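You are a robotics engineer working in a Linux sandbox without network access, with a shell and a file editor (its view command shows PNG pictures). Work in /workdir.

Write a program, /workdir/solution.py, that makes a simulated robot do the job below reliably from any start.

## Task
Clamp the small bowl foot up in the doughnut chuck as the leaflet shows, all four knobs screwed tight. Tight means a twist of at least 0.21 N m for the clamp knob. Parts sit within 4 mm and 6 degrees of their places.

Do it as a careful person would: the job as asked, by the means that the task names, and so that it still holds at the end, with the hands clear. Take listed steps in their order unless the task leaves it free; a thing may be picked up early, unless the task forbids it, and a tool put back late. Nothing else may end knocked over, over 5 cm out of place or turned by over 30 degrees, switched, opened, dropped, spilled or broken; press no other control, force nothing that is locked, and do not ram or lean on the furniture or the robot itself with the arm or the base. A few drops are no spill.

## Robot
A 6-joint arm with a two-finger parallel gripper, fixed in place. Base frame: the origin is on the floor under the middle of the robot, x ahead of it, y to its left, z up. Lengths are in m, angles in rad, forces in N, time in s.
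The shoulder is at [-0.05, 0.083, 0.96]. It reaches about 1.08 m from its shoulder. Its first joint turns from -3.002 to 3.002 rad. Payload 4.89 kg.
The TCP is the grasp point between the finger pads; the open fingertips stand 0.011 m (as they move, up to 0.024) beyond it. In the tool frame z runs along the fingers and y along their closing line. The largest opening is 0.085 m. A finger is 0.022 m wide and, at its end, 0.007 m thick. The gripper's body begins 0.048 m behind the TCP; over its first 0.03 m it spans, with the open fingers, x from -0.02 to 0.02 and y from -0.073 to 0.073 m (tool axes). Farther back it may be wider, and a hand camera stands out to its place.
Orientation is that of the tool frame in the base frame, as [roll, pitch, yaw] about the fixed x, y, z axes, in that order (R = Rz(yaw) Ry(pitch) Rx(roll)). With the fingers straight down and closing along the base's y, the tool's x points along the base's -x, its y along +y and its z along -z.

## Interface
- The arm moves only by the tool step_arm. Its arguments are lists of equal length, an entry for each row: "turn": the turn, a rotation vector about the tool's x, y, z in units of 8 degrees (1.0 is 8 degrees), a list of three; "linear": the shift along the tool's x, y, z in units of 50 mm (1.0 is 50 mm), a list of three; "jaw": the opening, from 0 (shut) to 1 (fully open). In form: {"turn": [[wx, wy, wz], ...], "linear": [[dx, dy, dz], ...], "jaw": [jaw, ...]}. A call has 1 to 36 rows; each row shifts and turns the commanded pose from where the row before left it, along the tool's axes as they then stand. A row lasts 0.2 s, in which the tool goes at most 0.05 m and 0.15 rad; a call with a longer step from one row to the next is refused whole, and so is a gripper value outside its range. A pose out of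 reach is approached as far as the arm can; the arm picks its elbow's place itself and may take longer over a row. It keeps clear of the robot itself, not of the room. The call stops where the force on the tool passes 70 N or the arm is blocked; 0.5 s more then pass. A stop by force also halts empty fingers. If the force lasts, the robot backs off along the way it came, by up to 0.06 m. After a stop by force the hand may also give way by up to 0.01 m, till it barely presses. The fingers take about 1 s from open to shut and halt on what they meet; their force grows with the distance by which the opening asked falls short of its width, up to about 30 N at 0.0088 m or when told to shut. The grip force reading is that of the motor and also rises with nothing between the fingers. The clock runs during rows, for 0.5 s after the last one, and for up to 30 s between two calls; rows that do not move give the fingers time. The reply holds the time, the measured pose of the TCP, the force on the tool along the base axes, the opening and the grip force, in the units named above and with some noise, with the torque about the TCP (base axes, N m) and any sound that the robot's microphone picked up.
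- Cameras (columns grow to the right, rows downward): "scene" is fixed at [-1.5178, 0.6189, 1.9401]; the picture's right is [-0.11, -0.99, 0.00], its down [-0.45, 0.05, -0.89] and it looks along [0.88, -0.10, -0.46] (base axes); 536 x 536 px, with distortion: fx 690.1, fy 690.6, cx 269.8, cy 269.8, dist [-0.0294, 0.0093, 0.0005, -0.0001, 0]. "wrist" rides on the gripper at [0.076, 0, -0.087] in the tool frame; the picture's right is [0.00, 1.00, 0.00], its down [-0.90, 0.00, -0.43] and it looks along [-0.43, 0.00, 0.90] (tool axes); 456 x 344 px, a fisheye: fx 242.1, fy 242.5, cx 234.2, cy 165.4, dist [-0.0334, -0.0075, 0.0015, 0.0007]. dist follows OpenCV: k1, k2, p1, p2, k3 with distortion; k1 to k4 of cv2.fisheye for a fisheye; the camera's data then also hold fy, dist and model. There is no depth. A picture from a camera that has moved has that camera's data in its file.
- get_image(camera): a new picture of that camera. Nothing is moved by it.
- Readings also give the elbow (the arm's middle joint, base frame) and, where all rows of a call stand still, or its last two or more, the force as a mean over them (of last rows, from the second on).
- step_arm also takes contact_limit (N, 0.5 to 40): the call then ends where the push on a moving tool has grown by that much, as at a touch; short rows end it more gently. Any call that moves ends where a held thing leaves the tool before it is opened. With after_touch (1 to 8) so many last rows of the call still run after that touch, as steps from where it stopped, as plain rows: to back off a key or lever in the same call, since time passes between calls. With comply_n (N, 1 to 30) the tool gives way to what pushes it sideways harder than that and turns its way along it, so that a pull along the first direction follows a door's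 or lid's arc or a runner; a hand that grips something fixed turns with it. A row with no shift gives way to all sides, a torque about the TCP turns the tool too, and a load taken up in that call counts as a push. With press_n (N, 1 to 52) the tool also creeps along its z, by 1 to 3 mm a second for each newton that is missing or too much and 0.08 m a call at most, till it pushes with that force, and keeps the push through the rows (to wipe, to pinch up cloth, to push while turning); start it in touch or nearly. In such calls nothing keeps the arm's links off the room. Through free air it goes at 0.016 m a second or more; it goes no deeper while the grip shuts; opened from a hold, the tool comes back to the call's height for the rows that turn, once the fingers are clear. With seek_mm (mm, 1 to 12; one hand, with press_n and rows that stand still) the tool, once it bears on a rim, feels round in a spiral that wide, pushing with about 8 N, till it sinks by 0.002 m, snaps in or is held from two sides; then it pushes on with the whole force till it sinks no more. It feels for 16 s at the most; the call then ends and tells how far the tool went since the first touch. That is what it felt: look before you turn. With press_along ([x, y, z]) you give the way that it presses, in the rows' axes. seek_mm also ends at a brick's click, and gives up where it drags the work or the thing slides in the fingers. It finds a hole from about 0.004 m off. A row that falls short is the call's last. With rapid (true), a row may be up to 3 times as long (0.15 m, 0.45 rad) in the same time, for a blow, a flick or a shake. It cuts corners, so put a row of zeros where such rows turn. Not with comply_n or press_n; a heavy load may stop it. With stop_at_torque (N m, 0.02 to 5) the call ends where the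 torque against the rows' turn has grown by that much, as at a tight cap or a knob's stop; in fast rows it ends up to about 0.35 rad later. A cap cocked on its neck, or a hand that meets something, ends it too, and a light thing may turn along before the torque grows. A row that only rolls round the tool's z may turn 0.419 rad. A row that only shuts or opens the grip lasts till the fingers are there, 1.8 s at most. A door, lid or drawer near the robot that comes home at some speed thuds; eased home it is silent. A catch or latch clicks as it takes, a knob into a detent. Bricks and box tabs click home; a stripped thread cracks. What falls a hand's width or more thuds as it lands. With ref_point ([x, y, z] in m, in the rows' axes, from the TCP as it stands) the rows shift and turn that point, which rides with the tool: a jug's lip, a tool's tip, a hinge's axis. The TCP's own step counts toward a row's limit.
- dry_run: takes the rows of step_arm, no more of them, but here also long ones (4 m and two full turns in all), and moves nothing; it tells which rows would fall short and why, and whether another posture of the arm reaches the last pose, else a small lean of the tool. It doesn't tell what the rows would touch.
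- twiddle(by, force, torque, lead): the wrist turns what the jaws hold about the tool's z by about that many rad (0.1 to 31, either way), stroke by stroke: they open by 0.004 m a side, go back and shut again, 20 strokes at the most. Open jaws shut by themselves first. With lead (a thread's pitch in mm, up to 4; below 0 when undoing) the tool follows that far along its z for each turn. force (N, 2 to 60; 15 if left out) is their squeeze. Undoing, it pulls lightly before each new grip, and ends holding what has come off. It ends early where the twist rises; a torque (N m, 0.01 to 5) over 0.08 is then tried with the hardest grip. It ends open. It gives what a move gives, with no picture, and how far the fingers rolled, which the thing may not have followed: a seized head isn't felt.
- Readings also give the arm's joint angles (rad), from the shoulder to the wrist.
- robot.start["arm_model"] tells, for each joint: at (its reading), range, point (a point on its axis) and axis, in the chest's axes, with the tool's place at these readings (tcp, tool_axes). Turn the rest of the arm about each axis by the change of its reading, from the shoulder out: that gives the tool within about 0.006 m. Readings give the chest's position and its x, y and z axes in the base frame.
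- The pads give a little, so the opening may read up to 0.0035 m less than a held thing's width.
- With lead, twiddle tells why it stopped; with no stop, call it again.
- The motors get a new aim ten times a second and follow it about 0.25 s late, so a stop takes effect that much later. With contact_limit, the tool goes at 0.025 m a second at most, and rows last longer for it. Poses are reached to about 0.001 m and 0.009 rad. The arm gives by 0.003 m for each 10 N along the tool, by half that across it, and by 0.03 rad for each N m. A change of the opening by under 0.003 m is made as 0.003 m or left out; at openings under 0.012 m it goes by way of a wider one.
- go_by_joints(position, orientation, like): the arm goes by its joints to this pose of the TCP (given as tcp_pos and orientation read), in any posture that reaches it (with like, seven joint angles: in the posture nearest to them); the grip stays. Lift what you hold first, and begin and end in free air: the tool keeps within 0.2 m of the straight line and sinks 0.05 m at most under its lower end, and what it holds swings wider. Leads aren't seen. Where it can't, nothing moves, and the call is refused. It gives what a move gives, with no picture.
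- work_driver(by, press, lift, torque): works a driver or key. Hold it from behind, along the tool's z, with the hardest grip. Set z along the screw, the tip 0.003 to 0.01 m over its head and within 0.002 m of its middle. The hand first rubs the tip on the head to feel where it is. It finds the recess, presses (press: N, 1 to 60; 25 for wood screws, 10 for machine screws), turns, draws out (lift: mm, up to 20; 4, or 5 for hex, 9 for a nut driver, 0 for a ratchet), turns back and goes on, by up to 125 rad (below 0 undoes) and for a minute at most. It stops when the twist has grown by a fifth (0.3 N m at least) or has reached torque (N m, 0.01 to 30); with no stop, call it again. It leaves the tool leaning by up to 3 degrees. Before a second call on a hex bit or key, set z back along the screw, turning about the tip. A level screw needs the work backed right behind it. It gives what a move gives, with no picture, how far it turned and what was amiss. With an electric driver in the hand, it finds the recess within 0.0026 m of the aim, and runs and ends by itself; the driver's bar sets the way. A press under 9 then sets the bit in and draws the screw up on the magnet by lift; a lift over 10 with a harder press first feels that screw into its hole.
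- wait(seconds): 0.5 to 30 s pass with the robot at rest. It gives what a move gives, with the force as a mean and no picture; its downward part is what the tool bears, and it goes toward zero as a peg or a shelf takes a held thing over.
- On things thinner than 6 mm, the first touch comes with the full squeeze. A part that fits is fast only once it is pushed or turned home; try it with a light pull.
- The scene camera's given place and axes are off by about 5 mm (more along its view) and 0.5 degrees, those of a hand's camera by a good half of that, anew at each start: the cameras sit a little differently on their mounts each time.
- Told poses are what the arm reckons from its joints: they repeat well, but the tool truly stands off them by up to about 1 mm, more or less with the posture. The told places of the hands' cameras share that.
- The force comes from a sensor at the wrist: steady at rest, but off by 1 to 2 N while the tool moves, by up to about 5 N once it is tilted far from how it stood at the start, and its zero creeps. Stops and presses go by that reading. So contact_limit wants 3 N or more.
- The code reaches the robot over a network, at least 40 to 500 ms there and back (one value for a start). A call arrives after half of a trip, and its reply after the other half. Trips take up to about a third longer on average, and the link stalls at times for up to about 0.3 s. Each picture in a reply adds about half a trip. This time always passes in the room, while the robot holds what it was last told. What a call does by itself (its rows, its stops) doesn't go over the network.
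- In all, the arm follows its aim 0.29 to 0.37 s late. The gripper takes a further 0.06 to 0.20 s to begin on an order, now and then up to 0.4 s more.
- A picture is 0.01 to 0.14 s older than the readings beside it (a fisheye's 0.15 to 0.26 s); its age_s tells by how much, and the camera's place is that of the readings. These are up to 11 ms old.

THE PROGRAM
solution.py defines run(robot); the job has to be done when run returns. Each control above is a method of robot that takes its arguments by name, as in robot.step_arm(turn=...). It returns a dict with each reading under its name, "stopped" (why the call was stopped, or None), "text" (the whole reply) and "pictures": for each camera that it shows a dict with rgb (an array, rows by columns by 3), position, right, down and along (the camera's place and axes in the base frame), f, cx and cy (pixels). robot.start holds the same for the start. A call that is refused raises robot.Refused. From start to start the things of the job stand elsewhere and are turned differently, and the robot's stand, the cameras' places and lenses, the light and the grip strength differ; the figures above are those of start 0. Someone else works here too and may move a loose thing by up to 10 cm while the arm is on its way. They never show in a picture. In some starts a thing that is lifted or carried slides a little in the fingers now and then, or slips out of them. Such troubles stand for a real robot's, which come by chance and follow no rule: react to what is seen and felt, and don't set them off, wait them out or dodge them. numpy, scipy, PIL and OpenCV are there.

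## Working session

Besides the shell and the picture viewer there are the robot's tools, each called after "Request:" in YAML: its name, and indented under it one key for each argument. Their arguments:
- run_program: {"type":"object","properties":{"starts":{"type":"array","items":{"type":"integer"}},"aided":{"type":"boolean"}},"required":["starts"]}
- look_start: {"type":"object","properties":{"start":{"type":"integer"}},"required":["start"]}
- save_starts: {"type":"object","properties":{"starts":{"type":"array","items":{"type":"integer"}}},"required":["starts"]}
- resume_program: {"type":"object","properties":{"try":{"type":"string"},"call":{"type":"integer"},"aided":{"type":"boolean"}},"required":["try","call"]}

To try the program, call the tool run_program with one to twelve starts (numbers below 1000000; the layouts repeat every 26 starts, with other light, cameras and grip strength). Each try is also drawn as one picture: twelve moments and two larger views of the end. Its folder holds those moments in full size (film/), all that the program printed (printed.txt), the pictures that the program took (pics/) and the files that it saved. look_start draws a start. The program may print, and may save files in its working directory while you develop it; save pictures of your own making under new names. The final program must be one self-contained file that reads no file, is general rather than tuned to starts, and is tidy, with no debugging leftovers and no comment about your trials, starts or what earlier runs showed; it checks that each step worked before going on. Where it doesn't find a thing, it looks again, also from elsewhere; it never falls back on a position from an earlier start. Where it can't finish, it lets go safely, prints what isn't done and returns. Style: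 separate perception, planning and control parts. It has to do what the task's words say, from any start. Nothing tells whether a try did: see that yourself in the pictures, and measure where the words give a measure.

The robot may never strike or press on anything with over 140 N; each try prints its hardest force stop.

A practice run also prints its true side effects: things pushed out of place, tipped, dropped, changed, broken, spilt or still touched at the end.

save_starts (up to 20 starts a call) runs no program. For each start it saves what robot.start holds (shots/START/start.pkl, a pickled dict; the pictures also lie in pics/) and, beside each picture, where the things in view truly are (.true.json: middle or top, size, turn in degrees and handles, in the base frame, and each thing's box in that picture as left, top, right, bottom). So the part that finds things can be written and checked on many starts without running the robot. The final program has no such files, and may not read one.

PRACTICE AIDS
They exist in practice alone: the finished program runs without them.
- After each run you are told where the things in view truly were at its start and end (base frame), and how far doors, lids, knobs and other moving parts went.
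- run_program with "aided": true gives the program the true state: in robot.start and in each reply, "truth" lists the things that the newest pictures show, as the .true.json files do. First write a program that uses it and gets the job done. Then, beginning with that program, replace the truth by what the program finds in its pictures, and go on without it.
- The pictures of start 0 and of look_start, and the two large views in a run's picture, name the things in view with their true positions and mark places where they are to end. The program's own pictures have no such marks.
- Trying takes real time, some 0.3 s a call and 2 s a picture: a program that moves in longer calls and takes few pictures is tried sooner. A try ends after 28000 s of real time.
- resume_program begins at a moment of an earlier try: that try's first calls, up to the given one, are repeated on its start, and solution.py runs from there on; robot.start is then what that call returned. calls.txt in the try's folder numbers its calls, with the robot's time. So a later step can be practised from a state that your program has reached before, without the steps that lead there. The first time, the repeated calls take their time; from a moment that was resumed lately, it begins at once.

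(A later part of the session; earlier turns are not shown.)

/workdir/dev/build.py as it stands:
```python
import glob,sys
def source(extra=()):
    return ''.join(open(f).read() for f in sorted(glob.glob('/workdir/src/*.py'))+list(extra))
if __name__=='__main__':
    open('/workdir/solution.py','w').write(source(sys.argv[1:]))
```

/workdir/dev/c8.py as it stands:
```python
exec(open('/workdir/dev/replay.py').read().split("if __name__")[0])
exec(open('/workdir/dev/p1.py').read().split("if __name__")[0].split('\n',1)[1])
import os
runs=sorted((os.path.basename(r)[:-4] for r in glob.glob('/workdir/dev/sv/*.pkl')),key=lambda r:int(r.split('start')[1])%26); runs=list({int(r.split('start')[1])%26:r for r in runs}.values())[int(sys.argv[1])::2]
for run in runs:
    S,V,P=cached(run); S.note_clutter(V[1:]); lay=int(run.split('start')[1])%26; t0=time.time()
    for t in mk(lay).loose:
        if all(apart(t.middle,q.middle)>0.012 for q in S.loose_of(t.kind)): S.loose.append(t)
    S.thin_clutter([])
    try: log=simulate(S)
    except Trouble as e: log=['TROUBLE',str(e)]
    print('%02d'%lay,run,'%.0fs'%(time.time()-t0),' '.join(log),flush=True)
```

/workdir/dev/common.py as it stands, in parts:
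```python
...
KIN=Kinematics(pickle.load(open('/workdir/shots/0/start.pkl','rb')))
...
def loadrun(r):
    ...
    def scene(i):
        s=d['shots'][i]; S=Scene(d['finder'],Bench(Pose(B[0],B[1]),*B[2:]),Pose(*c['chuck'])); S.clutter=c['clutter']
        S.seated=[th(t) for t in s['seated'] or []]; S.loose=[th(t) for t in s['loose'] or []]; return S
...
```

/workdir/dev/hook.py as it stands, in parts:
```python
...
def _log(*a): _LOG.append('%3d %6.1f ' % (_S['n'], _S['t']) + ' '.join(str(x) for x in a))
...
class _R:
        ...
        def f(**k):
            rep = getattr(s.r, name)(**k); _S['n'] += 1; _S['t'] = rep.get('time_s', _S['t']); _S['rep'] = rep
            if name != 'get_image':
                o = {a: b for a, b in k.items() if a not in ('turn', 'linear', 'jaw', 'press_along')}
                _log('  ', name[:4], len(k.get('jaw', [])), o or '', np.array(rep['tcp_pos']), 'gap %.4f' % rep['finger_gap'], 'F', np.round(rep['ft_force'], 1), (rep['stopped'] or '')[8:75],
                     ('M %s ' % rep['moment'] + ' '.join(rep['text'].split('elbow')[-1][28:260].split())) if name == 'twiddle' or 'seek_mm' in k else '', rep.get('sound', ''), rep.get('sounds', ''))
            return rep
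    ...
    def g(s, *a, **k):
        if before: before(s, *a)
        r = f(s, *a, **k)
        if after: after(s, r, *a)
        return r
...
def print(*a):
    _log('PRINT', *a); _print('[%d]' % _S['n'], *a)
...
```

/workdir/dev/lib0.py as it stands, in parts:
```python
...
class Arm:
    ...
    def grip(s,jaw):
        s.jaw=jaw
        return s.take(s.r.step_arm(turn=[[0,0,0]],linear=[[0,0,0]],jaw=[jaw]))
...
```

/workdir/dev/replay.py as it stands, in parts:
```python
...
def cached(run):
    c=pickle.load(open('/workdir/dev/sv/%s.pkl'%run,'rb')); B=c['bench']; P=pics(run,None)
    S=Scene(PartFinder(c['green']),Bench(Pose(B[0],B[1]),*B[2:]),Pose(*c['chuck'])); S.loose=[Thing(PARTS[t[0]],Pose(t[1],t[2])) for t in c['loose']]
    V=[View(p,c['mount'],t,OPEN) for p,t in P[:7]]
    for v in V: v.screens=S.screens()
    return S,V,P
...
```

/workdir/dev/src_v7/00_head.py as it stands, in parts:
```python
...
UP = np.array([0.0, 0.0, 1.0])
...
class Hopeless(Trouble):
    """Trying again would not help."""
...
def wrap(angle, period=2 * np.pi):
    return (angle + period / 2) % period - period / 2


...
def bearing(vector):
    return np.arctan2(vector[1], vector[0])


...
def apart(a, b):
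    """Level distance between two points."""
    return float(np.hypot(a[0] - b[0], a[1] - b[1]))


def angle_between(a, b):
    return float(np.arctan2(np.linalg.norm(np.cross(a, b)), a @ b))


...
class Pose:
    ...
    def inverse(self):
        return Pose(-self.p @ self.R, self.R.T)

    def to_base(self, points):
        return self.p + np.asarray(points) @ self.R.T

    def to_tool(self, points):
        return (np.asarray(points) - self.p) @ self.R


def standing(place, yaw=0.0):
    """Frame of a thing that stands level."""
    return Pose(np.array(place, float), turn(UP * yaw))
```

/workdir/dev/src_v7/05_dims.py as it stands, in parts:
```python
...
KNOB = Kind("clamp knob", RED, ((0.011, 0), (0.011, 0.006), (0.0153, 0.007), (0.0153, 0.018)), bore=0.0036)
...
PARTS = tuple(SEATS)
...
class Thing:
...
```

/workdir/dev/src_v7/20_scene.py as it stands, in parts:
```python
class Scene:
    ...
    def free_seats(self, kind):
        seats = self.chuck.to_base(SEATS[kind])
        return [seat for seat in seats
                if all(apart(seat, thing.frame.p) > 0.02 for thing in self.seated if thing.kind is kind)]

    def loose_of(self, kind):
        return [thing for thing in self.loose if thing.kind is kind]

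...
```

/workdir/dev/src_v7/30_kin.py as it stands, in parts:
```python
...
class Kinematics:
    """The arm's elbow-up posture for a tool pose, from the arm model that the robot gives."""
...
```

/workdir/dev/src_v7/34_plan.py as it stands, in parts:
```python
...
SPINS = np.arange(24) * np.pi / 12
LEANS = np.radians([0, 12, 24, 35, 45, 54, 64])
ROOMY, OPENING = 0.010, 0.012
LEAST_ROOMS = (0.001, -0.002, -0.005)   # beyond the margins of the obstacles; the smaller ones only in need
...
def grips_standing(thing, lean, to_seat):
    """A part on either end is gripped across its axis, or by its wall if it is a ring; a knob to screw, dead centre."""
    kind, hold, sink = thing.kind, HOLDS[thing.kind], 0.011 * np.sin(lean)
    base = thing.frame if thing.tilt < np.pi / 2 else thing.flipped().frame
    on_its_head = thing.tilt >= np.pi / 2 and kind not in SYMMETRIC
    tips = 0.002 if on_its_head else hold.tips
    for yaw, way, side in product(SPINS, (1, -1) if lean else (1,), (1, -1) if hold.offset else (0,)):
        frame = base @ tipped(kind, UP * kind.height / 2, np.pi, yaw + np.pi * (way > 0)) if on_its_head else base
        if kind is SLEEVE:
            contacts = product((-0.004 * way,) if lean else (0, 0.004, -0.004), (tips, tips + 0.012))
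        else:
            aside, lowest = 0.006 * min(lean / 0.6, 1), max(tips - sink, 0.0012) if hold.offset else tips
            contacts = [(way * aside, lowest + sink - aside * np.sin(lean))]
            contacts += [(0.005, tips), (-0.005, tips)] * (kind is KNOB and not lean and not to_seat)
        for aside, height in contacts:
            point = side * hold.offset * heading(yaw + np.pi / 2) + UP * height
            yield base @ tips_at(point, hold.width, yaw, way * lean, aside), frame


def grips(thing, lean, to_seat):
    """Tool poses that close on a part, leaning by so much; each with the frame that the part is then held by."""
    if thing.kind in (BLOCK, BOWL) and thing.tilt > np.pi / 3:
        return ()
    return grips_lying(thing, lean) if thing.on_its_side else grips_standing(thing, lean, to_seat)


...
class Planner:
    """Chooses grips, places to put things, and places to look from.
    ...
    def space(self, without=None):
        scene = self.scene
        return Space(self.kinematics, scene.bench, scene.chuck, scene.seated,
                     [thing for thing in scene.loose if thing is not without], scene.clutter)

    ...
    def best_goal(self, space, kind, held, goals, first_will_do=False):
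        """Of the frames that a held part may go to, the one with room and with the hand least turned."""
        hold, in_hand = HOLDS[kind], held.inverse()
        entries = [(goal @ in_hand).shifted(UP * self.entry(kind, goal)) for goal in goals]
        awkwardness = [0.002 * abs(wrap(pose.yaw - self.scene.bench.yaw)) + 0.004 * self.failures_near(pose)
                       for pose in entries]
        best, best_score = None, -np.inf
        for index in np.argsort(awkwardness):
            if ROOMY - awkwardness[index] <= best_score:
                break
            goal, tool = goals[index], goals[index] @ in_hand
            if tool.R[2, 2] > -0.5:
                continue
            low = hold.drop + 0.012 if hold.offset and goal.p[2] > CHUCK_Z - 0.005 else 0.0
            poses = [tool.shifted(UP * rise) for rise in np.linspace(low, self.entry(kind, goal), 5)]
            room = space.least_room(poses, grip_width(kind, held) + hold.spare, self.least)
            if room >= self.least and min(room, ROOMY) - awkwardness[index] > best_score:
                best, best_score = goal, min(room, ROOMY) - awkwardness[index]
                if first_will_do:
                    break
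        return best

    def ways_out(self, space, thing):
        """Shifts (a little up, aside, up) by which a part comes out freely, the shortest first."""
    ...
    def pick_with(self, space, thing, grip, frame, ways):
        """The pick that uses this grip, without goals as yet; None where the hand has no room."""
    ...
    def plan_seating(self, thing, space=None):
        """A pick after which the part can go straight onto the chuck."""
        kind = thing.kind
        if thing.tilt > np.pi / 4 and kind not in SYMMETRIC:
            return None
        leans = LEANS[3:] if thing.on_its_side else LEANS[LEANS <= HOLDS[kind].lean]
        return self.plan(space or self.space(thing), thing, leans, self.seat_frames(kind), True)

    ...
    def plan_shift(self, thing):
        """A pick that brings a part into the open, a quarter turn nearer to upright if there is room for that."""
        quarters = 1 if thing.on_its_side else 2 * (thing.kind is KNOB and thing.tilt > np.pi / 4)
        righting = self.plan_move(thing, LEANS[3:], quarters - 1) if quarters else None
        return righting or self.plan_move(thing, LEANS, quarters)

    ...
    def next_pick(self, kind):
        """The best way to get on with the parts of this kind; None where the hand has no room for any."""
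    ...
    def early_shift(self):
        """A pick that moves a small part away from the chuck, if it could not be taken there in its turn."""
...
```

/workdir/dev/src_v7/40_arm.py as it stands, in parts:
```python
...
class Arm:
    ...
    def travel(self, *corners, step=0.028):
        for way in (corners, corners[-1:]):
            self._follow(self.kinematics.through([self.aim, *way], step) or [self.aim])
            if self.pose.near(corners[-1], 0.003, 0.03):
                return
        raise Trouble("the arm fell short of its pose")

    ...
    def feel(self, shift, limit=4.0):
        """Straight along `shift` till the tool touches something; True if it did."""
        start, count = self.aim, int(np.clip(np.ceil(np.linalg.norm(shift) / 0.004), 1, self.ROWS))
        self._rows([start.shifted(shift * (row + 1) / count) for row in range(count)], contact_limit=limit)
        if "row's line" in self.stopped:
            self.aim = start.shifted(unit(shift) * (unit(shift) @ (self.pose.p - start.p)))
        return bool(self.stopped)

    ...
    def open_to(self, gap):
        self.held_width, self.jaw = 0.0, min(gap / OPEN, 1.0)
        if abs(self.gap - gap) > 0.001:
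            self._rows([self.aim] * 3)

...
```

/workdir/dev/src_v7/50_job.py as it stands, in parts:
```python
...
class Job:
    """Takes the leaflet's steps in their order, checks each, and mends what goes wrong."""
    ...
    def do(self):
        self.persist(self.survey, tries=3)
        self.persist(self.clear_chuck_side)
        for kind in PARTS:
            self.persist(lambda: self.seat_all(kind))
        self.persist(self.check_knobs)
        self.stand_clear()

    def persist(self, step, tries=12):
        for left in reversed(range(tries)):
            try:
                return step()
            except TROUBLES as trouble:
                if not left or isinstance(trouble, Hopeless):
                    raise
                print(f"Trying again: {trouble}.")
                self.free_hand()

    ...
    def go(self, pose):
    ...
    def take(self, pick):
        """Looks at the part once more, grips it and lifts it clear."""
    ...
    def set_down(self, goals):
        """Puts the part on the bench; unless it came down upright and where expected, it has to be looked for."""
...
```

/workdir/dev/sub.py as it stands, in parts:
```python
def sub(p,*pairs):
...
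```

View /workdir/view/f1.png

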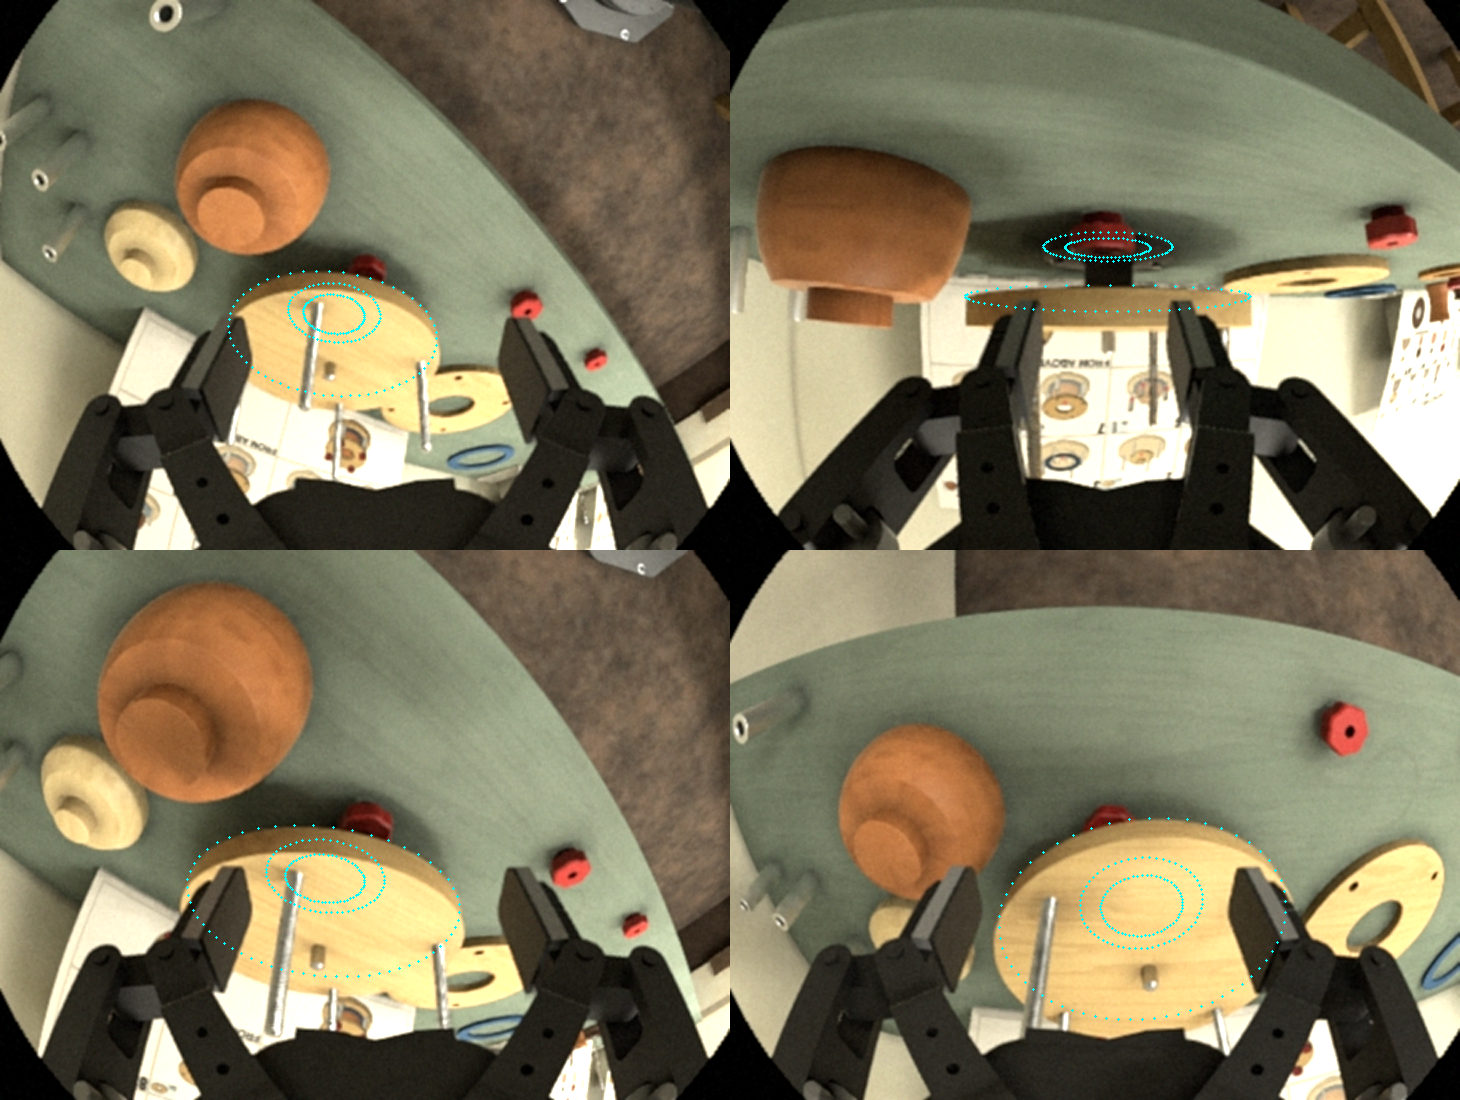

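```bash
cd /workdir && export OMP_NUM_THREADS=1 OPENBLAS_NUM_THREADS=1 && cat > /tmp/ed.py <<'E'
exec(open('dev/sub.py').read())
sub('src/34_plan.py','LEANS = np.radians([0, 12, 24, 35, 45, 54, 64])','LEANS = np.radians([0, 12, 24, 35, 45, 54, 62, 67])')
sub('src/34_plan.py','if tool.R[2, 2] > -0.5:','if angle_between(tool.R[:, 2], -UP) > LEANS[-1] + 0.05:')
sub('src/34_plan.py','''            contacts += [(0.005, tips), (-0.005, tips)] * (kind is KNOB and not lean and not to_seat)
''','''            if kind is KNOB and not to_seat and (lean == 0 or lean > 0.7):
                # Close by the chuck it is taken with a corner of the fingertips; under it, with the upper corner.
                contacts += [(-0.004 * way, 0.0015 + 0.015 * np.sin(lean))] if lean else [(0.005, tips), (-0.005, tips)]
''')
E
python3 /tmp/ed.py; cat > dev/e17.py <<'E'
exec(open('/workdir/dev/replay.py').read().split("if __name__")[0])
run=sys.argv[1]; late=int(sys.argv[2])
S,V,P=cached(run); B=S.bench; S.loose=[]
if late:
    for k in PARTS[:-1]: S.seated+=[Thing(k,standing(s)) for s in S.free_seats(k)]
print(run,late,'stud bearing',np.degrees(wrap(bearing(S.chuck.R[:,0])-B.yaw,np.pi/2)).round())
for r in (0.10,0.09,0.08,0.072,0.066,0.060):
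    row=''; t0=time.time()
    for a in np.radians(np.arange(0,360,30)):
        t=Thing(KNOB,standing(B.frame.to_base([r*np.cos(a),r*np.sin(a),0])))
        S.loose=[t]; Pl=Planner(KIN,S); c='  ## '
        for ch,l in zip('.+!',LEAST_ROOMS):
            Pl.least=l
            p=Pl.plan_seating(t) or Pl.plan_shift(t)
            if p: c=' %s%02d '%(ch,round(np.degrees(p.lean))); break
        row+=c
    print('%.3f'%r,row,'%.0fs'%(time.time()-t0),flush=True)
E
python3 dev/e17.py 039_start5216 0 & python3 dev/e17.py 039_start5216 1 > /tmp/b.txt; wait; cat /tmp/b.txt
```

```text
039_start5216 0 stud bearing 45.0
0.100  !12  !12  .35  .35  .35  .35  .35  .35  .35  .62  .35  !12  13s
0.090   ##   ##  .45  .45  .45  .45  .45  .45  .45  +45  !35   ##  20s
0.080   ##   ##  .54  .54  .54  .54  .54  .54  .54   ##   ##   ##  25s
0.072   ##   ##  .67  .62  .62  +54  +54  .62  .67   ##   ##   ##  27s
0.066   ##   ##  !67  +67  !62  !62  !62  +67  !67   ##   ##   ##  43s
0.060   ##   ##   ##   ##  !62   ##  !62  !67  !67   ##   ##   ##  51s
039_start5216 1 stud bearing 45.0
0.100   ##  !24  .35  .35  .35  .35  .35  .35  .35  .62  .35  !24  16s
0.090   ##   ##  .45  .45  .45  .45  .45  .45  .45  +45  !35   ##  24s
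0.080   ##   ##  .54  .54  .54  .54  .54  .54  .54   ##   ##   ##  29s
0.072   ##   ##  .67  .62  .62  +54  +54  .62  .67   ##   ##   ##  33s
0.066   ##   ##  !67  +67  !62  !62  !62  +67  !67   ##   ##   ##  53s
0.060   ##   ##   ##   ##  !62   ##  !62  !67  !67   ##   ##   ##  60s
```

```bash
cd /workdir && cat > dev/under.py <<'E'

_UNDER = [(0.073, 150), (0.08, 80), (0.071, 215), (0.078, 250), (0.085, 180)]
def _hide(s, r, a):
    sc, pl, arm = s.scene, s.planner, s.arm
    ghost = Thing(KNOB, standing(sc.bench.frame.to_base([r * np.cos(np.radians(a)), r * np.sin(np.radians(a)), 0])))
    pl.least = 0.0
    if min(apart(t.middle, ghost.middle) - t.kind.radius for t in sc.loose) < 0.03: return False
    out = pl.plan_shift(ghost)
    if not out: _log('NO PLAN', r, a); return False
    held = out.grip.inverse() @ out.frame
    for knob in sorted(sc.loose_of(KNOB), key=lambda t: apart(t.middle, ghost.middle)):
        sp = pl.space(knob); ways = pl.ways_out(sp, knob)
        ps = [pl.pick_with(sp, knob, g, f, ways) for g, f in grips(knob, out.lean, False) if np.linalg.norm(g.to_tool(f.p) - held.p) < 0.0005 and g.R[2, 0] * out.grip.R[2, 0] > 0]
        ps = [p for p in ps if p]
        if ps: break
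    else: _log('NO KNOB'); return False
    s.take(replace(min(ps, key=lambda p: p.cost), lean=out.lean))
    s.go(out.exits[-1])
    for pose in out.exits[-2::-1] + [out.grip]: arm.feel(pose.p - arm.aim.p, 6)
    s.load = None; arm.open_to(0.044); arm.travel(out.hover, step=0.012)
    s.last_seen = sc.bench.frame.to_base([-0.13, 0.05, 0])
    _log('HIDDEN', r, a, 'lean', np.degrees(out.lean)); return True
def _do(s):
    s.persist(s.survey, tries=3); s.persist(s.clear_chuck_side)
    for r, a in _UNDER:
        if _hide(s, r, a):
            print('hidden at', r, a); s.planner.failed = []
            s.persist(s.clear_chuck_side, tries=4)
            for t in s.scene.loose_of(KNOB):
                if apart(t.middle, s.scene.chuck.p) < 0.1:
                    p = s.planner.plan_shift(t); s.take(p); s.set_down(p.goals)
            print('out again')
    raise Hopeless('END OF TEST')
Job.do = _do
E
python3 dev/build.py dev/hook.py dev/under.py
```

```text
(no output)
```

Request:
run_program:
  starts: [7801,5216,7805,7810]

```text
start 7801: the program ran to its end; ended at 167 s after 67 calls; force stops 0; side effects: none; picture: runs/041_start7801/film.png
truly, at the start (base frame, m): centring block middle [0.818, 0.347, 0.76], turned -128.0 degrees; rim pad middle [0.422, 0.898, 0.744], turned -160.0 degrees; small tenoned bowl middle [0.7, 0.285, 0.77], turned -45.0 degrees; cork collar middle [0.314, 0.729, 0.744], turned -176.0 degrees; clamp ring middle [0.522, 0.631, 0.746], turned -45.0 degrees; stop sleeve middle [0.889, 0.303, 0.771], turned -138.0 degrees; stop sleeve middle [0.709, 0.157, 0.771], turned 24.0 degrees; stop sleeve middle [0.851, 0.234, 0.771], turned -8.0 degrees; stop sleeve middle [0.886, 0.19, 0.771], turned -111.0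 degrees; clamp knob middle [0.472, 0.427, 0.749], turned 152.0 degrees; clamp knob middle [0.573, 0.333, 0.749], turned -151.0 degrees; clamp knob middle [0.338, 0.542, 0.749], turned 37.0 degrees; clamp knob middle [0.248, 0.846, 0.749], turned 13.0 degrees; doughnut chuck leaflet middle [0.764, 0.625, 0.887], turned -45.0 degrees
truly, at the end (base frame, m): centring block middle [0.818, 0.347, 0.76], turned -128.0 degrees; rim pad middle [0.422, 0.898, 0.744], turned -160.0 degrees; small tenoned bowl middle [0.7, 0.285, 0.77], turned -45.0 degrees; cork collar middle [0.314, 0.729, 0.744], turned -176.0 degrees; clamp ring middle [0.522, 0.631, 0.746], turned -45.0 degrees; stop sleeve middle [0.889, 0.303, 0.771], turned -138.0 degrees; stop sleeve middle [0.709, 0.157, 0.771], turned 24.0 degrees; stop sleeve middle [0.851, 0.234, 0.771], turned -8.0 degrees; stop sleeve middle [0.886, 0.19, 0.771], turned -111.0 degrees; clamp knob middle [0.485, 0.466, 0.749], turned 150.0 degrees; clamp knob middle [0.784, 0.193, 0.749], turned -151.0 degrees; clamp knob middle [0.338, 0.542, 0.749], turned 37.0 degrees; clamp knob middle [0.248, 0.846, 0.749], turned 13.0 degrees; doughnut chuck leaflet middle [0.764, 0.625, 0.887], turned -45.0 degrees
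[45] hidden at 0.085 180
[66] out again
[66] Stopped: END OF TEST. Not done: centring block, rim pad, bowl, cork collar, stop sleeve, clamp ring, clamp knob.
calls 67 pics 17 cpu 18

start 5216: the program ran to its end; ended at 347 s after 117 calls; force stops 0; side effects: none; picture: runs/041_start5216/film.png
truly, at the start (base frame, m): centring block middle [0.931, 0.362, 0.76], turned -71.0 degrees; rim pad middle [0.294, 0.826, 0.744], turned 66.0 degrees; small tenoned bowl middle [0.606, 0.257, 0.77], turned -50.0 degrees; cork collar middle [0.16, 0.708, 0.744], turned -164.0 degrees; clamp ring middle [0.397, 0.625, 0.746], turned -30.0 degrees; stop sleeve middle [0.686, 0.177, 0.771], turned -39.0 degrees; stop sleeve middle [0.723, 0.111, 0.771], turned -94.0 degrees; stop sleeve middle [0.796, 0.386, 0.771], turned -81.0 degrees; stop sleeve middle [0.735, 0.185, 0.771], turned 170.0 degrees; clamp knob middle [0.485, 0.495, 0.749], turned 150.0 degrees; clamp knob middle [0.461, 0.367, 0.749], turned -79.0 degrees; clamp knob middle [0.269, 0.519, 0.749], turned 126.0 degrees; shaft guide middle [0.091, 0.822, 0.744], turned -45.0 degrees; mill spring middle [0.027, 0.843, 0.748], turned -45.0 degrees; brass spacer middle [0.098, 0.899, 0.744], turned -45.0 degrees; ring burr middle [-0.005, 0.896, 0.749], turned -45.0 degrees
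truly, at the end (base frame, m): centring block middle [0.931, 0.362, 0.76], turned -71.0 degrees; rim pad middle [0.294, 0.826, 0.744], turned 66.0 degrees; small tenoned bowl middle [0.606, 0.257, 0.77], turned -50.0 degrees; cork collar middle [0.16, 0.708, 0.744], turned -164.0 degrees; clamp ring middle [0.397, 0.625, 0.746], turned -30.0 degrees; stop sleeve middle [0.686, 0.177, 0.771], turned -39.0 degrees; stop sleeve middle [0.723, 0.111, 0.771], turned -94.0 degrees; stop sleeve middle [0.796, 0.386, 0.771], turned -81.0 degrees; stop sleeve middle [0.735, 0.185, 0.771], turned 170.0 degrees; clamp knob middle [0.724, 0.353, 0.749], turned -17.0 degrees; clamp knob middle [0.415, 0.465, 0.749], turned -135.0 degrees; clamp knob middle [0.746, 0.268, 0.749], turned 146.0 degrees; clamp knob middle [0.269, 0.519, 0.749], turned 126.0 degrees; doughnut chuck leaflet middle [0.704, 0.618, 0.887], turned -45.0 degrees
[54] hidden at 0.08 80
[79] out again
[93] hidden at 0.085 180
[115] out again
[115] Stopped: END OF TEST. Not done: centring block, rim pad, bowl, cork collar, stop sleeve, clamp ring, clamp knob.
calls 117 pics 24 cpu 30

start 7805: the program ran to its end; ended at 316 s after 113 calls; force stops 0; side effects: none; picture: runs/041_start7805/film.png
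truly, at the start (base frame, m): centring block middle [0.881, 0.229, 0.76], turned 118.0 degrees; rim pad middle [0.44, 0.748, 0.744], turned -158.0 degrees; small tenoned bowl middle [0.713, 0.163, 0.77], turned -152.0 degrees; cork collar middle [0.286, 0.634, 0.744], turned -152.0 degrees; clamp ring middle [0.533, 0.534, 0.746], turned -44.0 degrees; stop sleeve middle [0.8, 0.066, 0.771], turned -168.0 degrees; stop sleeve middle [0.844, 0.315, 0.771], turned -35.0 degrees; stop sleeve middle [1.056, 0.304, 0.771], turned -158.0 degrees; stop sleeve middle [0.829, 0.019, 0.771], turned -86.0 degrees; clamp knob middle [0.354, 0.545, 0.749], turned 151.0 degrees; clamp knob middle [0.547, 0.354, 0.749], turned 47.0 degrees; clamp knob middle [0.429, 0.395, 0.749], turned 167.0 degrees; clamp knob middle [0.395, 0.486, 0.749], turned -27.0 degrees; mill spring middle [0.133, 0.737, 0.748], turned -45.0 degrees; shaft guide middle [0.197, 0.716, 0.744], turned -45.0 degrees; ring burr middle [0.101, 0.79, 0.749], turned -45.0 degrees
truly, at the end (base frame, m): centring block middle [0.881, 0.229, 0.76], turned 118.0 degrees; rim pad middle [0.44, 0.748, 0.744], turned -158.0 degrees; small tenoned bowl middle [0.713, 0.163, 0.77], turned -152.0 degrees; cork collar middle [0.286, 0.634, 0.744], turned -152.0 degrees; clamp ring middle [0.533, 0.534, 0.746], turned -44.0 degrees; stop sleeve middle [0.8, 0.066, 0.771], turned -168.0 degrees; stop sleeve middle [0.844, 0.315, 0.771], turned -35.0 degrees; stop sleeve middle [1.056, 0.304, 0.771], turned -158.0 degrees; stop sleeve middle [0.829, 0.019, 0.771], turned -86.0 degrees; clamp knob middle [0.354, 0.545, 0.749], turned 151.0 degrees; clamp knob middle [0.532, 0.373, 0.749], turned -166.0 degrees; clamp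 knob middle [0.429, 0.395, 0.749], turned 167.0 degrees; clamp knob middle [0.395, 0.486, 0.749], turned -27.0 degrees; doughnut chuck leaflet middle [0.801, 0.522, 0.887], turned -46.0 degrees
[45] hidden at 0.08 80
[77] out again
[92] hidden at 0.085 180
[112] out again
[112] Stopped: END OF TEST. Not done: centring block, rim pad, bowl, cork collar, stop sleeve, clamp ring, clamp knob.
calls 113 pics 27 cpu 36

start 7810: the program ran to its end; ended at 455 s after 149 calls; force stops 0; side effects: none; picture: runs/041_start7810/film.png
truly, at the start (base frame, m): centring block middle [0.566, -0.676, 0.76], turned -132.0 degrees; rim pad middle [1.069, -0.253, 0.744], turned 145.0 degrees; small tenoned bowl middle [0.415, -0.617, 0.77], turned -113.0 degrees; cork collar middle [0.975, -0.106, 0.744], turned -161.0 degrees; clamp ring middle [0.838, -0.335, 0.746], turned -37.0 degrees; stop sleeve middle [0.52, -0.557, 0.771], turned 38.0 degrees; stop sleeve middle [0.64, -0.621, 0.771], turned -93.0 degrees; stop sleeve middle [0.523, -0.763, 0.771], turned -68.0 degrees; stop sleeve middle [0.448, -0.743, 0.771], turned -36.0 degrees; clamp knob middle [0.497, -0.468, 0.749], turned 122.0 degrees; clamp knob middle [0.728, -0.226, 0.749], turned -13.0 degrees; clamp knob middle [0.674, -0.372, 0.749], turned -132.0 degrees; clamp knob middle [0.886, -0.174, 0.749], turned -162.0 degrees
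truly, at the end (base frame, m): centring block middle [0.566, -0.676, 0.76], turned -132.0 degrees; rim pad middle [1.069, -0.253, 0.744], turned 145.0 degrees; small tenoned bowl middle [0.415, -0.617, 0.77], turned -113.0 degrees; cork collar middle [0.975, -0.106, 0.744], turned -161.0 degrees; clamp ring middle [0.838, -0.335, 0.746], turned -37.0 degrees; stop sleeve middle [0.52, -0.557, 0.771], turned 38.0 degrees; stop sleeve middle [0.64, -0.621, 0.771], turned -93.0 degrees; stop sleeve middle [0.523, -0.763, 0.771], turned -68.0 degrees; stop sleeve middle [0.448, -0.743, 0.771], turned -36.0 degrees; clamp knob middle [0.499, -0.483, 0.749], turned 123.0 degrees; clamp knob middle [0.728, -0.226, 0.749], turned -13.0 degrees; clamp knob middle [0.677, -0.346, 0.749], turned 139.0 degrees; clamp knob middle [0.886, -0.174, 0.749], turned -162.0 degrees; doughnut chuck leaflet middle [0.838, -0.623, 0.887], turned -134.0 degrees
[42] hidden at 0.073 150
[70] out again
[84] hidden at 0.08 80
[112] out again
[127] hidden at 0.085 180
[148] out again
[148] Stopped: END OF TEST. Not done: centring block, rim pad, bowl, cork collar, stop sleeve, clamp ring, clamp knob.
calls 149 pics 33 cpu 57
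```

```bash
cd /workdir && for r in 7801 5216 7805 7810; do echo == $r; grep -E "TAKE|HIDDEN|NO |PRINT|LEAD|TRACES|ADJ|HELD|force on" runs/041_start$r/log.txt | cut -c1-160; done; grep -c "search" runs/041*/log.txt
```

```text
== 7801
 18   40.8 TAKE clamp knob [-0.138 -0.02   0.009] tilt 0 lean 0 yaw -0 seats False cost -0.0061
 21   48.2 ADJ [ 0.4 -0.8  0. ] 
 27   59.4 HELD clamp knob moved [-0.   0.  -0.2] hits 26 share 0.62 tilt 0.0 yaw 0.0 
 29   66.4    step 19 {'contact_limit': 4.0} [0.7851 0.1928 0.7682] gap 0.0317 F [-0.4 -0.2  0.9] in row 11: the force on the tool changed by as much as was ask
 31   70.7 NO PLAN 0.073 150
 31   70.7 NO PLAN 0.08 80
 31   70.7 NO PLAN 0.071 215
 31   70.7 NO PLAN 0.078 250
 31   70.7 TAKE clamp knob [-0.143  0.118  0.009] tilt 0 lean 45 yaw -0 seats False cost 0.0176
 33   81.8 ADJ [1.4 0.8 0. ] 
 39   93.0 HELD clamp knob moved [-0.4  0.1 -0.4] hits 21 share 0.95 tilt 0.0 yaw 0.0 
 45  107.8 HIDDEN 0.085 180 lean 45.0
 45  107.8 PRINT hidden at 0.085 180
 52  129.9 TAKE clamp knob [-0.087  0.003  0.009] tilt 0 lean 45 yaw -0 seats False cost 0.0224
 55  138.7 ADJ [ 1.7 -0.6  0. ] 
 62  151.8 HELD clamp knob moved [-0.2  0.  -0.2] hits 19 share 0.90 tilt 0.0 yaw 0.0 
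 64  157.7    step 19 {'contact_limit': 4.0} [0.4732 0.4534 0.7667] gap 0.0317 F [0.3 1.2 2.7] in row 11: the force on the tool changed by as much as was asked;
 66  161.8 PRINT out again
 66  161.8 PRINT Stopped: END OF TEST. Not done: centring block, rim pad, bowl, cork collar, stop sleeve, clamp ring, clamp knob.
== 5216
 14   30.2 TAKE clamp knob [ 0.106 -0.065  0.009] tilt 0 lean 0 yaw -45 seats False cost 0.0059
 17   43.7 ADJ [0.6 0.6 0. ] 
 23   56.4 HELD clamp knob moved [ 0.   0.5 -0.5] hits 29 share 0.67 tilt 0.1 yaw 0.0 
 25   64.4    step 19 {'contact_limit': 4.0} [0.7247 0.3526 0.7683] gap 0.0315 F [ 0.1 -0.3  0.7] in row 11: the force on the tool changed by as much as was ask
 27   68.8 TAKE clamp knob [-0.036  0.105  0.009] tilt 0 lean 12 yaw -75 seats False cost 0.0072
 29   76.4 ADJ [ 0.8 -0.1  0. ] 
 36   90.8 HELD clamp knob moved [-0.1  0.3 -0.6] hits 31 share 0.74 tilt 0.0 yaw 0.0 
 38   99.7    step 19 {'contact_limit': 4.0} [0.4133 0.4644 0.77  ] gap 0.0320 F [-0.1 -1.3  1.2] in row 11: the force on the tool changed by as much as was ask
 40  104.2 NO PLAN 0.073 150
 40  104.2 TAKE clamp knob [-0.105  0.135  0.009] tilt 0 lean 54 yaw 45 seats False cost 0.0266
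 42  114.9 ADJ [-0.8 -0.5  0. ] 
 48  127.5 HELD clamp knob moved [-0.7  0.4  0.5] hits 33 share 0.70 tilt 0.0 yaw -0.0 
 54  144.1 HIDDEN 0.08 80 lean 54.0
 54  144.1 PRINT hidden at 0.08 80
 64  180.4 TAKE clamp knob [0.015 0.077 0.009] tilt 0 lean 54 yaw 75 seats False cost 0.0413
 68  197.4 ADJ [-2.9  1.2  0. ] 
 75  212.4 HELD clamp knob moved [ 0.9  0.4 -0.6] hits 31 share 0.65 tilt 0.0 yaw -0.0 
 77  219.1    step 19 {'contact_limit': 4.0} [0.4151 0.4878 0.7647] gap 0.0315 F [-0.4 -0.4  0. ] in row 11: the force on the tool changed by as much as was ask
 79  223.4 PRINT out again
 79  223.4 NO PLAN 0.071 215
 79  223.4 NO PLAN 0.078 250
 79  223.4 TAKE clamp knob [-0.145  0.033  0.009] tilt 0 lean 45 yaw -0 seats False cost 0.0176
 81  238.4 ADJ [1.2 2.  0. ] 
 87  251.2 HELD clamp knob moved [-0.3  0.5 -0.3] hits 19 share 0.90 tilt 0.0 yaw 0.0 
 93  267.0 HIDDEN 0.085 180 lean 45.0
 93  267.0 PRINT hidden at 0.085 180
100  291.0 TAKE clamp knob [-0.086  0.001  0.009] tilt 0 lean 45 yaw -0 seats False cost 0.0226
103  301.1 ADJ [0.2 0.1 0. ] 
110  316.0 HELD clamp knob moved [-0.5  0.3 -0.5] hits 18 share 0.90 tilt 0.0 yaw -0.0 
113  329.8    step 19 {'contact_limit': 4.0} [0.7469 0.2872 0.7659] gap 0.0313 F [0.4 0.2 0. ] in row 11: the force on the tool changed by as much as was asked;
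115  334.4 PRINT out again
115  334.4 PRINT Stopped: END OF TEST. Not done: centring block, rim pad, bowl, cork collar, stop sleeve, clamp ring, clamp knob.
== 7805
 18   44.5 TAKE clamp knob [-0.093  0.112  0.009] tilt 0 lean 0 yaw -15 seats False cost -0.0056
 21   52.5 ADJ [1.  0.1 0. ] 
 27   63.8 HELD clamp knob moved [ 0.   0.3 -0.4] hits 27 share 0.63 tilt 0.0 yaw -0.0 
 29   70.9    step 19 {'contact_limit': 4.0} [0.5326 0.3728 0.7677] gap 0.0316 F [-0.6  0.3  1.6] in row 10: the force on the tool changed by as much as was ask
 31   75.0 NO PLAN 0.073 150
 31   75.0 TAKE clamp knob [-0.09   0.135  0.009] tilt 0 lean 54 yaw 45 seats False cost 0.0266
 33   86.3 ADJ [ 0.1 -0.8  0. ] 
 39   97.5 HELD clamp knob moved [ 0.4  0.1 -0.3] hits 27 share 0.56 tilt 0.1 yaw -0.0 
 45  112.0 HIDDEN 0.08 80 lean 54.0
 45  112.0 PRINT hidden at 0.08 80
 62  173.3 TAKE clamp knob [0.012 0.077 0.009] tilt 0 lean 54 yaw 75 seats False cost 0.0417
 66  188.8 ADJ [-1.3  1.7  0. ] 
 73  202.0 HELD clamp knob moved [ 0.4 -0.1 -0.3] hits 23 share 0.49 tilt 0.0 yaw 0.0 
 75  208.2    step 19 {'contact_limit': 4.0} [0.5326 0.3939 0.7646] gap 0.0316 F [-1.9 -1.6  1.3] in row 11: the force on the tool changed by as much as was ask
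 77  212.3 PRINT out again
 77  212.3 NO PLAN 0.071 215
 77  212.3 NO PLAN 0.078 250
 77  212.3 TAKE clamp knob [-0.09   0.135  0.009] tilt 0 lean 45 yaw 45 seats False cost 0.0192
 79  222.8 ADJ [ 0.3 -1.2  0. ] 
 85  234.0 HELD clamp knob moved [-0.6  0.1  0.6] hits 27 share 0.57 tilt 0.0 yaw 0.0 
 92  257.9 HIDDEN 0.085 180 lean 45.0
 92  257.9 PRINT hidden at 0.085 180
 98  275.7 TAKE clamp knob [-0.085  0.002  0.009] tilt 0 lean 45 yaw 0 seats False cost 0.0235
101  284.6 ADJ [ 1.2 -2.4  0. ] 
108  297.6 HELD clamp knob moved [-0.3 -0.  -0.3] hits 20 share 0.95 tilt 0.1 yaw 0.1 
110  303.8    step 19 {'contact_limit': 4.0} [0.5191 0.3589 0.7664] gap 0.0316 F [-0.2  1.8 -1.2] in row 11: the force on the tool changed by as much as was ask
112  307.9 PRINT out again
112  307.9 PRINT Stopped: END OF TEST. Not done: centring block, rim pad, bowl, cork collar, stop sleeve, clamp ring, clamp knob.
== 7810
 14   27.1 TAKE clamp knob [-0.091  0.112  0.009] tilt 0 lean 0 yaw -15 seats False cost -0.0056
 17   38.7 ADJ [ 0.2 -0.7  0. ] 
 23   50.8 HELD clamp knob moved [-0.   0.4 -0.5] hits 26 share 0.62 tilt 0.0 yaw 0.0 
 25   56.7    step 19 {'contact_limit': 4.0} [ 0.6769 -0.3416  0.7686] gap 0.0321 F [ 0.1 -0.2  0.7] in row 11: the force on the tool changed by as much as was 
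 27   60.9 TAKE clamp knob [-0.105  0.135  0.009] tilt 0 lean 62 yaw 135 seats False cost 0.0371
 30   77.0 ADJ [0.2 0.2 0. ] 
 36   89.0 HELD clamp knob moved [-0.3  0.3  0.2] hits 31 share 0.69 tilt 0.0 yaw -0.1 
 42  106.1 HIDDEN 0.073 150 lean 62.0
 42  106.1 PRINT hidden at 0.073 150
 55  154.3 TAKE clamp knob [-0.063  0.035  0.009] tilt 0 lean 54 yaw 150 seats False cost 0.0474
 59  176.7 ADJ [0. 0. 0.] 
 66  194.1 HELD clamp knob moved [-1.7  0.2  1.2] hits 28 share 0.60 tilt 0.1 yaw -0.0 
 68  203.1    step 19 {'contact_limit': 4.0} [ 0.7005 -0.3396  0.7644] gap 0.0315 F [0.8 1.8 0. ] in row 11: the force on the tool changed by as much as was ask
 70  207.5 PRINT out again
 70  207.5 TAKE clamp knob [-0.105  0.135  0.009] tilt 0 lean 54 yaw 75 seats False cost 0.0292
 72  215.9 ADJ [-1.4 -0.   0. ] 
 78  228.0 HELD clamp knob moved [-0.   0.1  0. ] hits 24 share 0.51 tilt 0.1 yaw -0.0 
 84  243.7 HIDDEN 0.08 80 lean 54.0
 84  243.7 PRINT hidden at 0.08 80
 97  292.7 TAKE clamp knob [0.014 0.076 0.009] tilt 0 lean 54 yaw 90 seats False cost 0.0424
101  313.5 ADJ [1.2 2.5 0. ] 
108  327.9 HELD clamp knob moved [ 1.1  0.3 -0.8] hits 27 share 0.57 tilt 0.0 yaw -0.0 
110  334.7    step 19 {'contact_limit': 4.0} [ 0.6994 -0.3399  0.7652] gap 0.0312 F [ 0.   2.2 -0.3] in row 10: the force on the tool changed by as much as was 
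112  338.9 PRINT out again
112  338.9 NO PLAN 0.071 215
112  338.9 NO PLAN 0.078 250
112  338.9 TAKE clamp knob [-0.149 -0.083  0.009] tilt 0 lean 45 yaw -0 seats False cost 0.0176
115  360.3 ADJ [ 2.1 -1.   0. ] 
121  372.4 HELD clamp knob moved [-0.3  0.1 -0.3] hits 17 share 0.85 tilt 0.0 yaw -0.0 
127  387.9 HIDDEN 0.085 180 lean 45.0
127  387.9 PRINT hidden at 0.085 180
134  410.9 TAKE clamp knob [-0.085  0.003  0.009] tilt 0 lean 45 yaw -0 seats False cost 0.0241
137  420.4 ADJ [-2.  -1.9  0. ] 
144  434.6 HELD clamp knob moved [-0.1  0.1 -0.1] hits 20 share 1.00 tilt 0.1 yaw 0.1 
146  440.7    step 19 {'contact_limit': 4.0} [ 0.4863 -0.4699  0.7678] gap 0.0312 F [-1.5 -1.9  1.6] in row 11: the force on the tool changed by as much as was 
148  445.1 PRINT out again
148  445.1 PRINT Stopped: END OF TEST. Not done: centring block, rim pad, bowl, cork collar, stop sleeve, clamp ring, clamp knob.
runs/041_start5216/log.txt:5
runs/041_start7801/log.txt:4
runs/041_start7805/log.txt:10
runs/041_start7810/log.txt:12
```

```bash
cd /workdir && export OMP_NUM_THREADS=1 OPENBLAS_NUM_THREADS=1 && cat > /tmp/ed.py <<'E'
exec(open('dev/sub.py').read())
sub('src/50_job.py','self.persist(self.clear_chuck_side)\n','self.persist(self.clear_chuck_side, tries=8, needed=False)\n',
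'def persist(self, step, tries=12):','def persist(self, step, tries=12, needed=True):',
'if not left or isinstance(trouble, Hopeless):','if (needed and not left) or isinstance(trouble, Hopeless):')
E
python3 /tmp/ed.py; cat > dev/e18.py <<'E'
exec(open('/workdir/dev/common.py').read())
exec(open('/workdir/dev/p1.py').read().split("if __name__")[0].split('\n',1)[1])
d=loadrun('040_start7801'); S=d['sc'](12); K=Kinematics(d['model'])
for t in S.loose: print(t.kind.name,S.bench.frame.to_tool(t.middle))
Pl=Planner(K,S); t0=time.time(); p=Pl.early_shift(); print(Pl.least,p and (np.degrees(p.lean),np.degrees(wrap(p.grip.yaw-S.bench.yaw))),time.time()-t0)
kn=min(S.loose_of(KNOB),key=lambda t:apart(t.middle,S.chuck.p))
for k in PARTS[:-1]: S.seated+=[Thing(k,standing(s)) for s in S.free_seats(k)]
S.loose=[kn]
p=Pl.next_pick(KNOB); print(Pl.least,p and (np.degrees(p.lean),np.degrees(wrap(p.grip.yaw-S.bench.yaw))),time.time()-t0)
E
python3 dev/e18.py
```

```text
centring block [ 0.0409 -0.1846  0.02  ]
rim pad [0.155  0.4844 0.004 ]
bowl [-0.0848 -0.1451  0.03  ]
cork collar [-0.0408  0.4422  0.004 ]
stop sleeve [ 0.0614 -0.2668  0.031 ]
stop sleeve [-0.0202 -0.3443  0.031 ]
stop sleeve [-0.0141 -0.2883  0.031 ]
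clamp ring [0.0357 0.2243 0.006 ]
clamp knob [-0.144   0.1176  0.009 ]
clamp knob [-0.1562  0.2947  0.009 ]
clamp knob [-0.0036  0.5712  0.009 ]
stop sleeve [-0.169  -0.2413  0.031 ]
clamp knob [-0.0723 -0.0224  0.009 ]
-0.002 (np.float64(54.0), np.float64(-165.19176905968024)) 3.604841709136963
0.001 (np.float64(54.0), np.float64(-165.19176905968024)) 4.225997686386108
```

```bash
cd /workdir && export OMP_NUM_THREADS=1 OPENBLAS_NUM_THREADS=1 && awk 'length>120{print FILENAME": "FNR}' src/*; (python3 dev/c8.py 0 > /tmp/c80.txt 2>&1 &  python3 dev/c8.py 1 > /tmp/c81.txt 2>&1; wait); sort /tmp/c80.txt /tmp/c81.txt | cut -c1-200; python3 dev/build.py dev/hook.py
```

```text
00 026_start104 20s early knob>0 early knob>12/s20 bowl0/s20 sleeve12 sleeve24/s20
01 037_start2601 25s early knob>0 pad>12 sleeve12 sleeve24
02 036_start184 17s bowl0/s20 ring0/s40
03 036_start185 20s sleeve12 sleeve24 ring0/s20
04 036_start186 18s early knob>0 block12 sleeve24/s20
05 023_start57 22s early knob>0 sleeve35
06 039_start5206 28s early knob>12 sleeve24
07 023_start59 17s early knob>0 block0/s20 sleeve12 sleeve12 sleeve12 ring0/s40
08 039_start5208 19s block12 sleeve12 sleeve12 ring0/s40
09 023_start61 20s block12/s20 sleeve12 ring0/s20
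10 025_start88 29s early knob>0 pad>35 sleeve12 sleeve24 sleeve12
11 039_start5211 23s early knob>24/s20 sleeve12 sleeve12 ring0/s20
12 024_start64 23s block12 bowl0/s20 sleeve12
13 035_start169 24s block12 sleeve12 ring0/s20
14 024_start66 18s sleeve12 sleeve24
15 025_start93 25s block>35 sleeve12 sleeve12 sleeve24 ring0/s20
16 024_start68 18s early knob>12/s20 early knob>0! block24 sleeve12 sleeve12
17 035_start173 20s block>35 pad>12 sleeve12 sleeve24 sleeve24
18 035_start174 27s sleeve12 sleeve24! ring0/s40
19 039_start5219 22s early knob>0 sleeve12 sleeve12 ring0/s40
20 039_start5220 19s early knob>0 sleeve12 sleeve24
21 036_start177 22s early knob>0 bowl12 sleeve12 sleeve12
22 036_start178 18s early knob>0
23 036_start179 19s early knob>0 sleeve12
24 036_start180 16s early knob>0 sleeve12 sleeve12 sleeve24 ring0/s40
25 036_start181 19s block>35 sleeve12 sleeve12 ring0/s40
```

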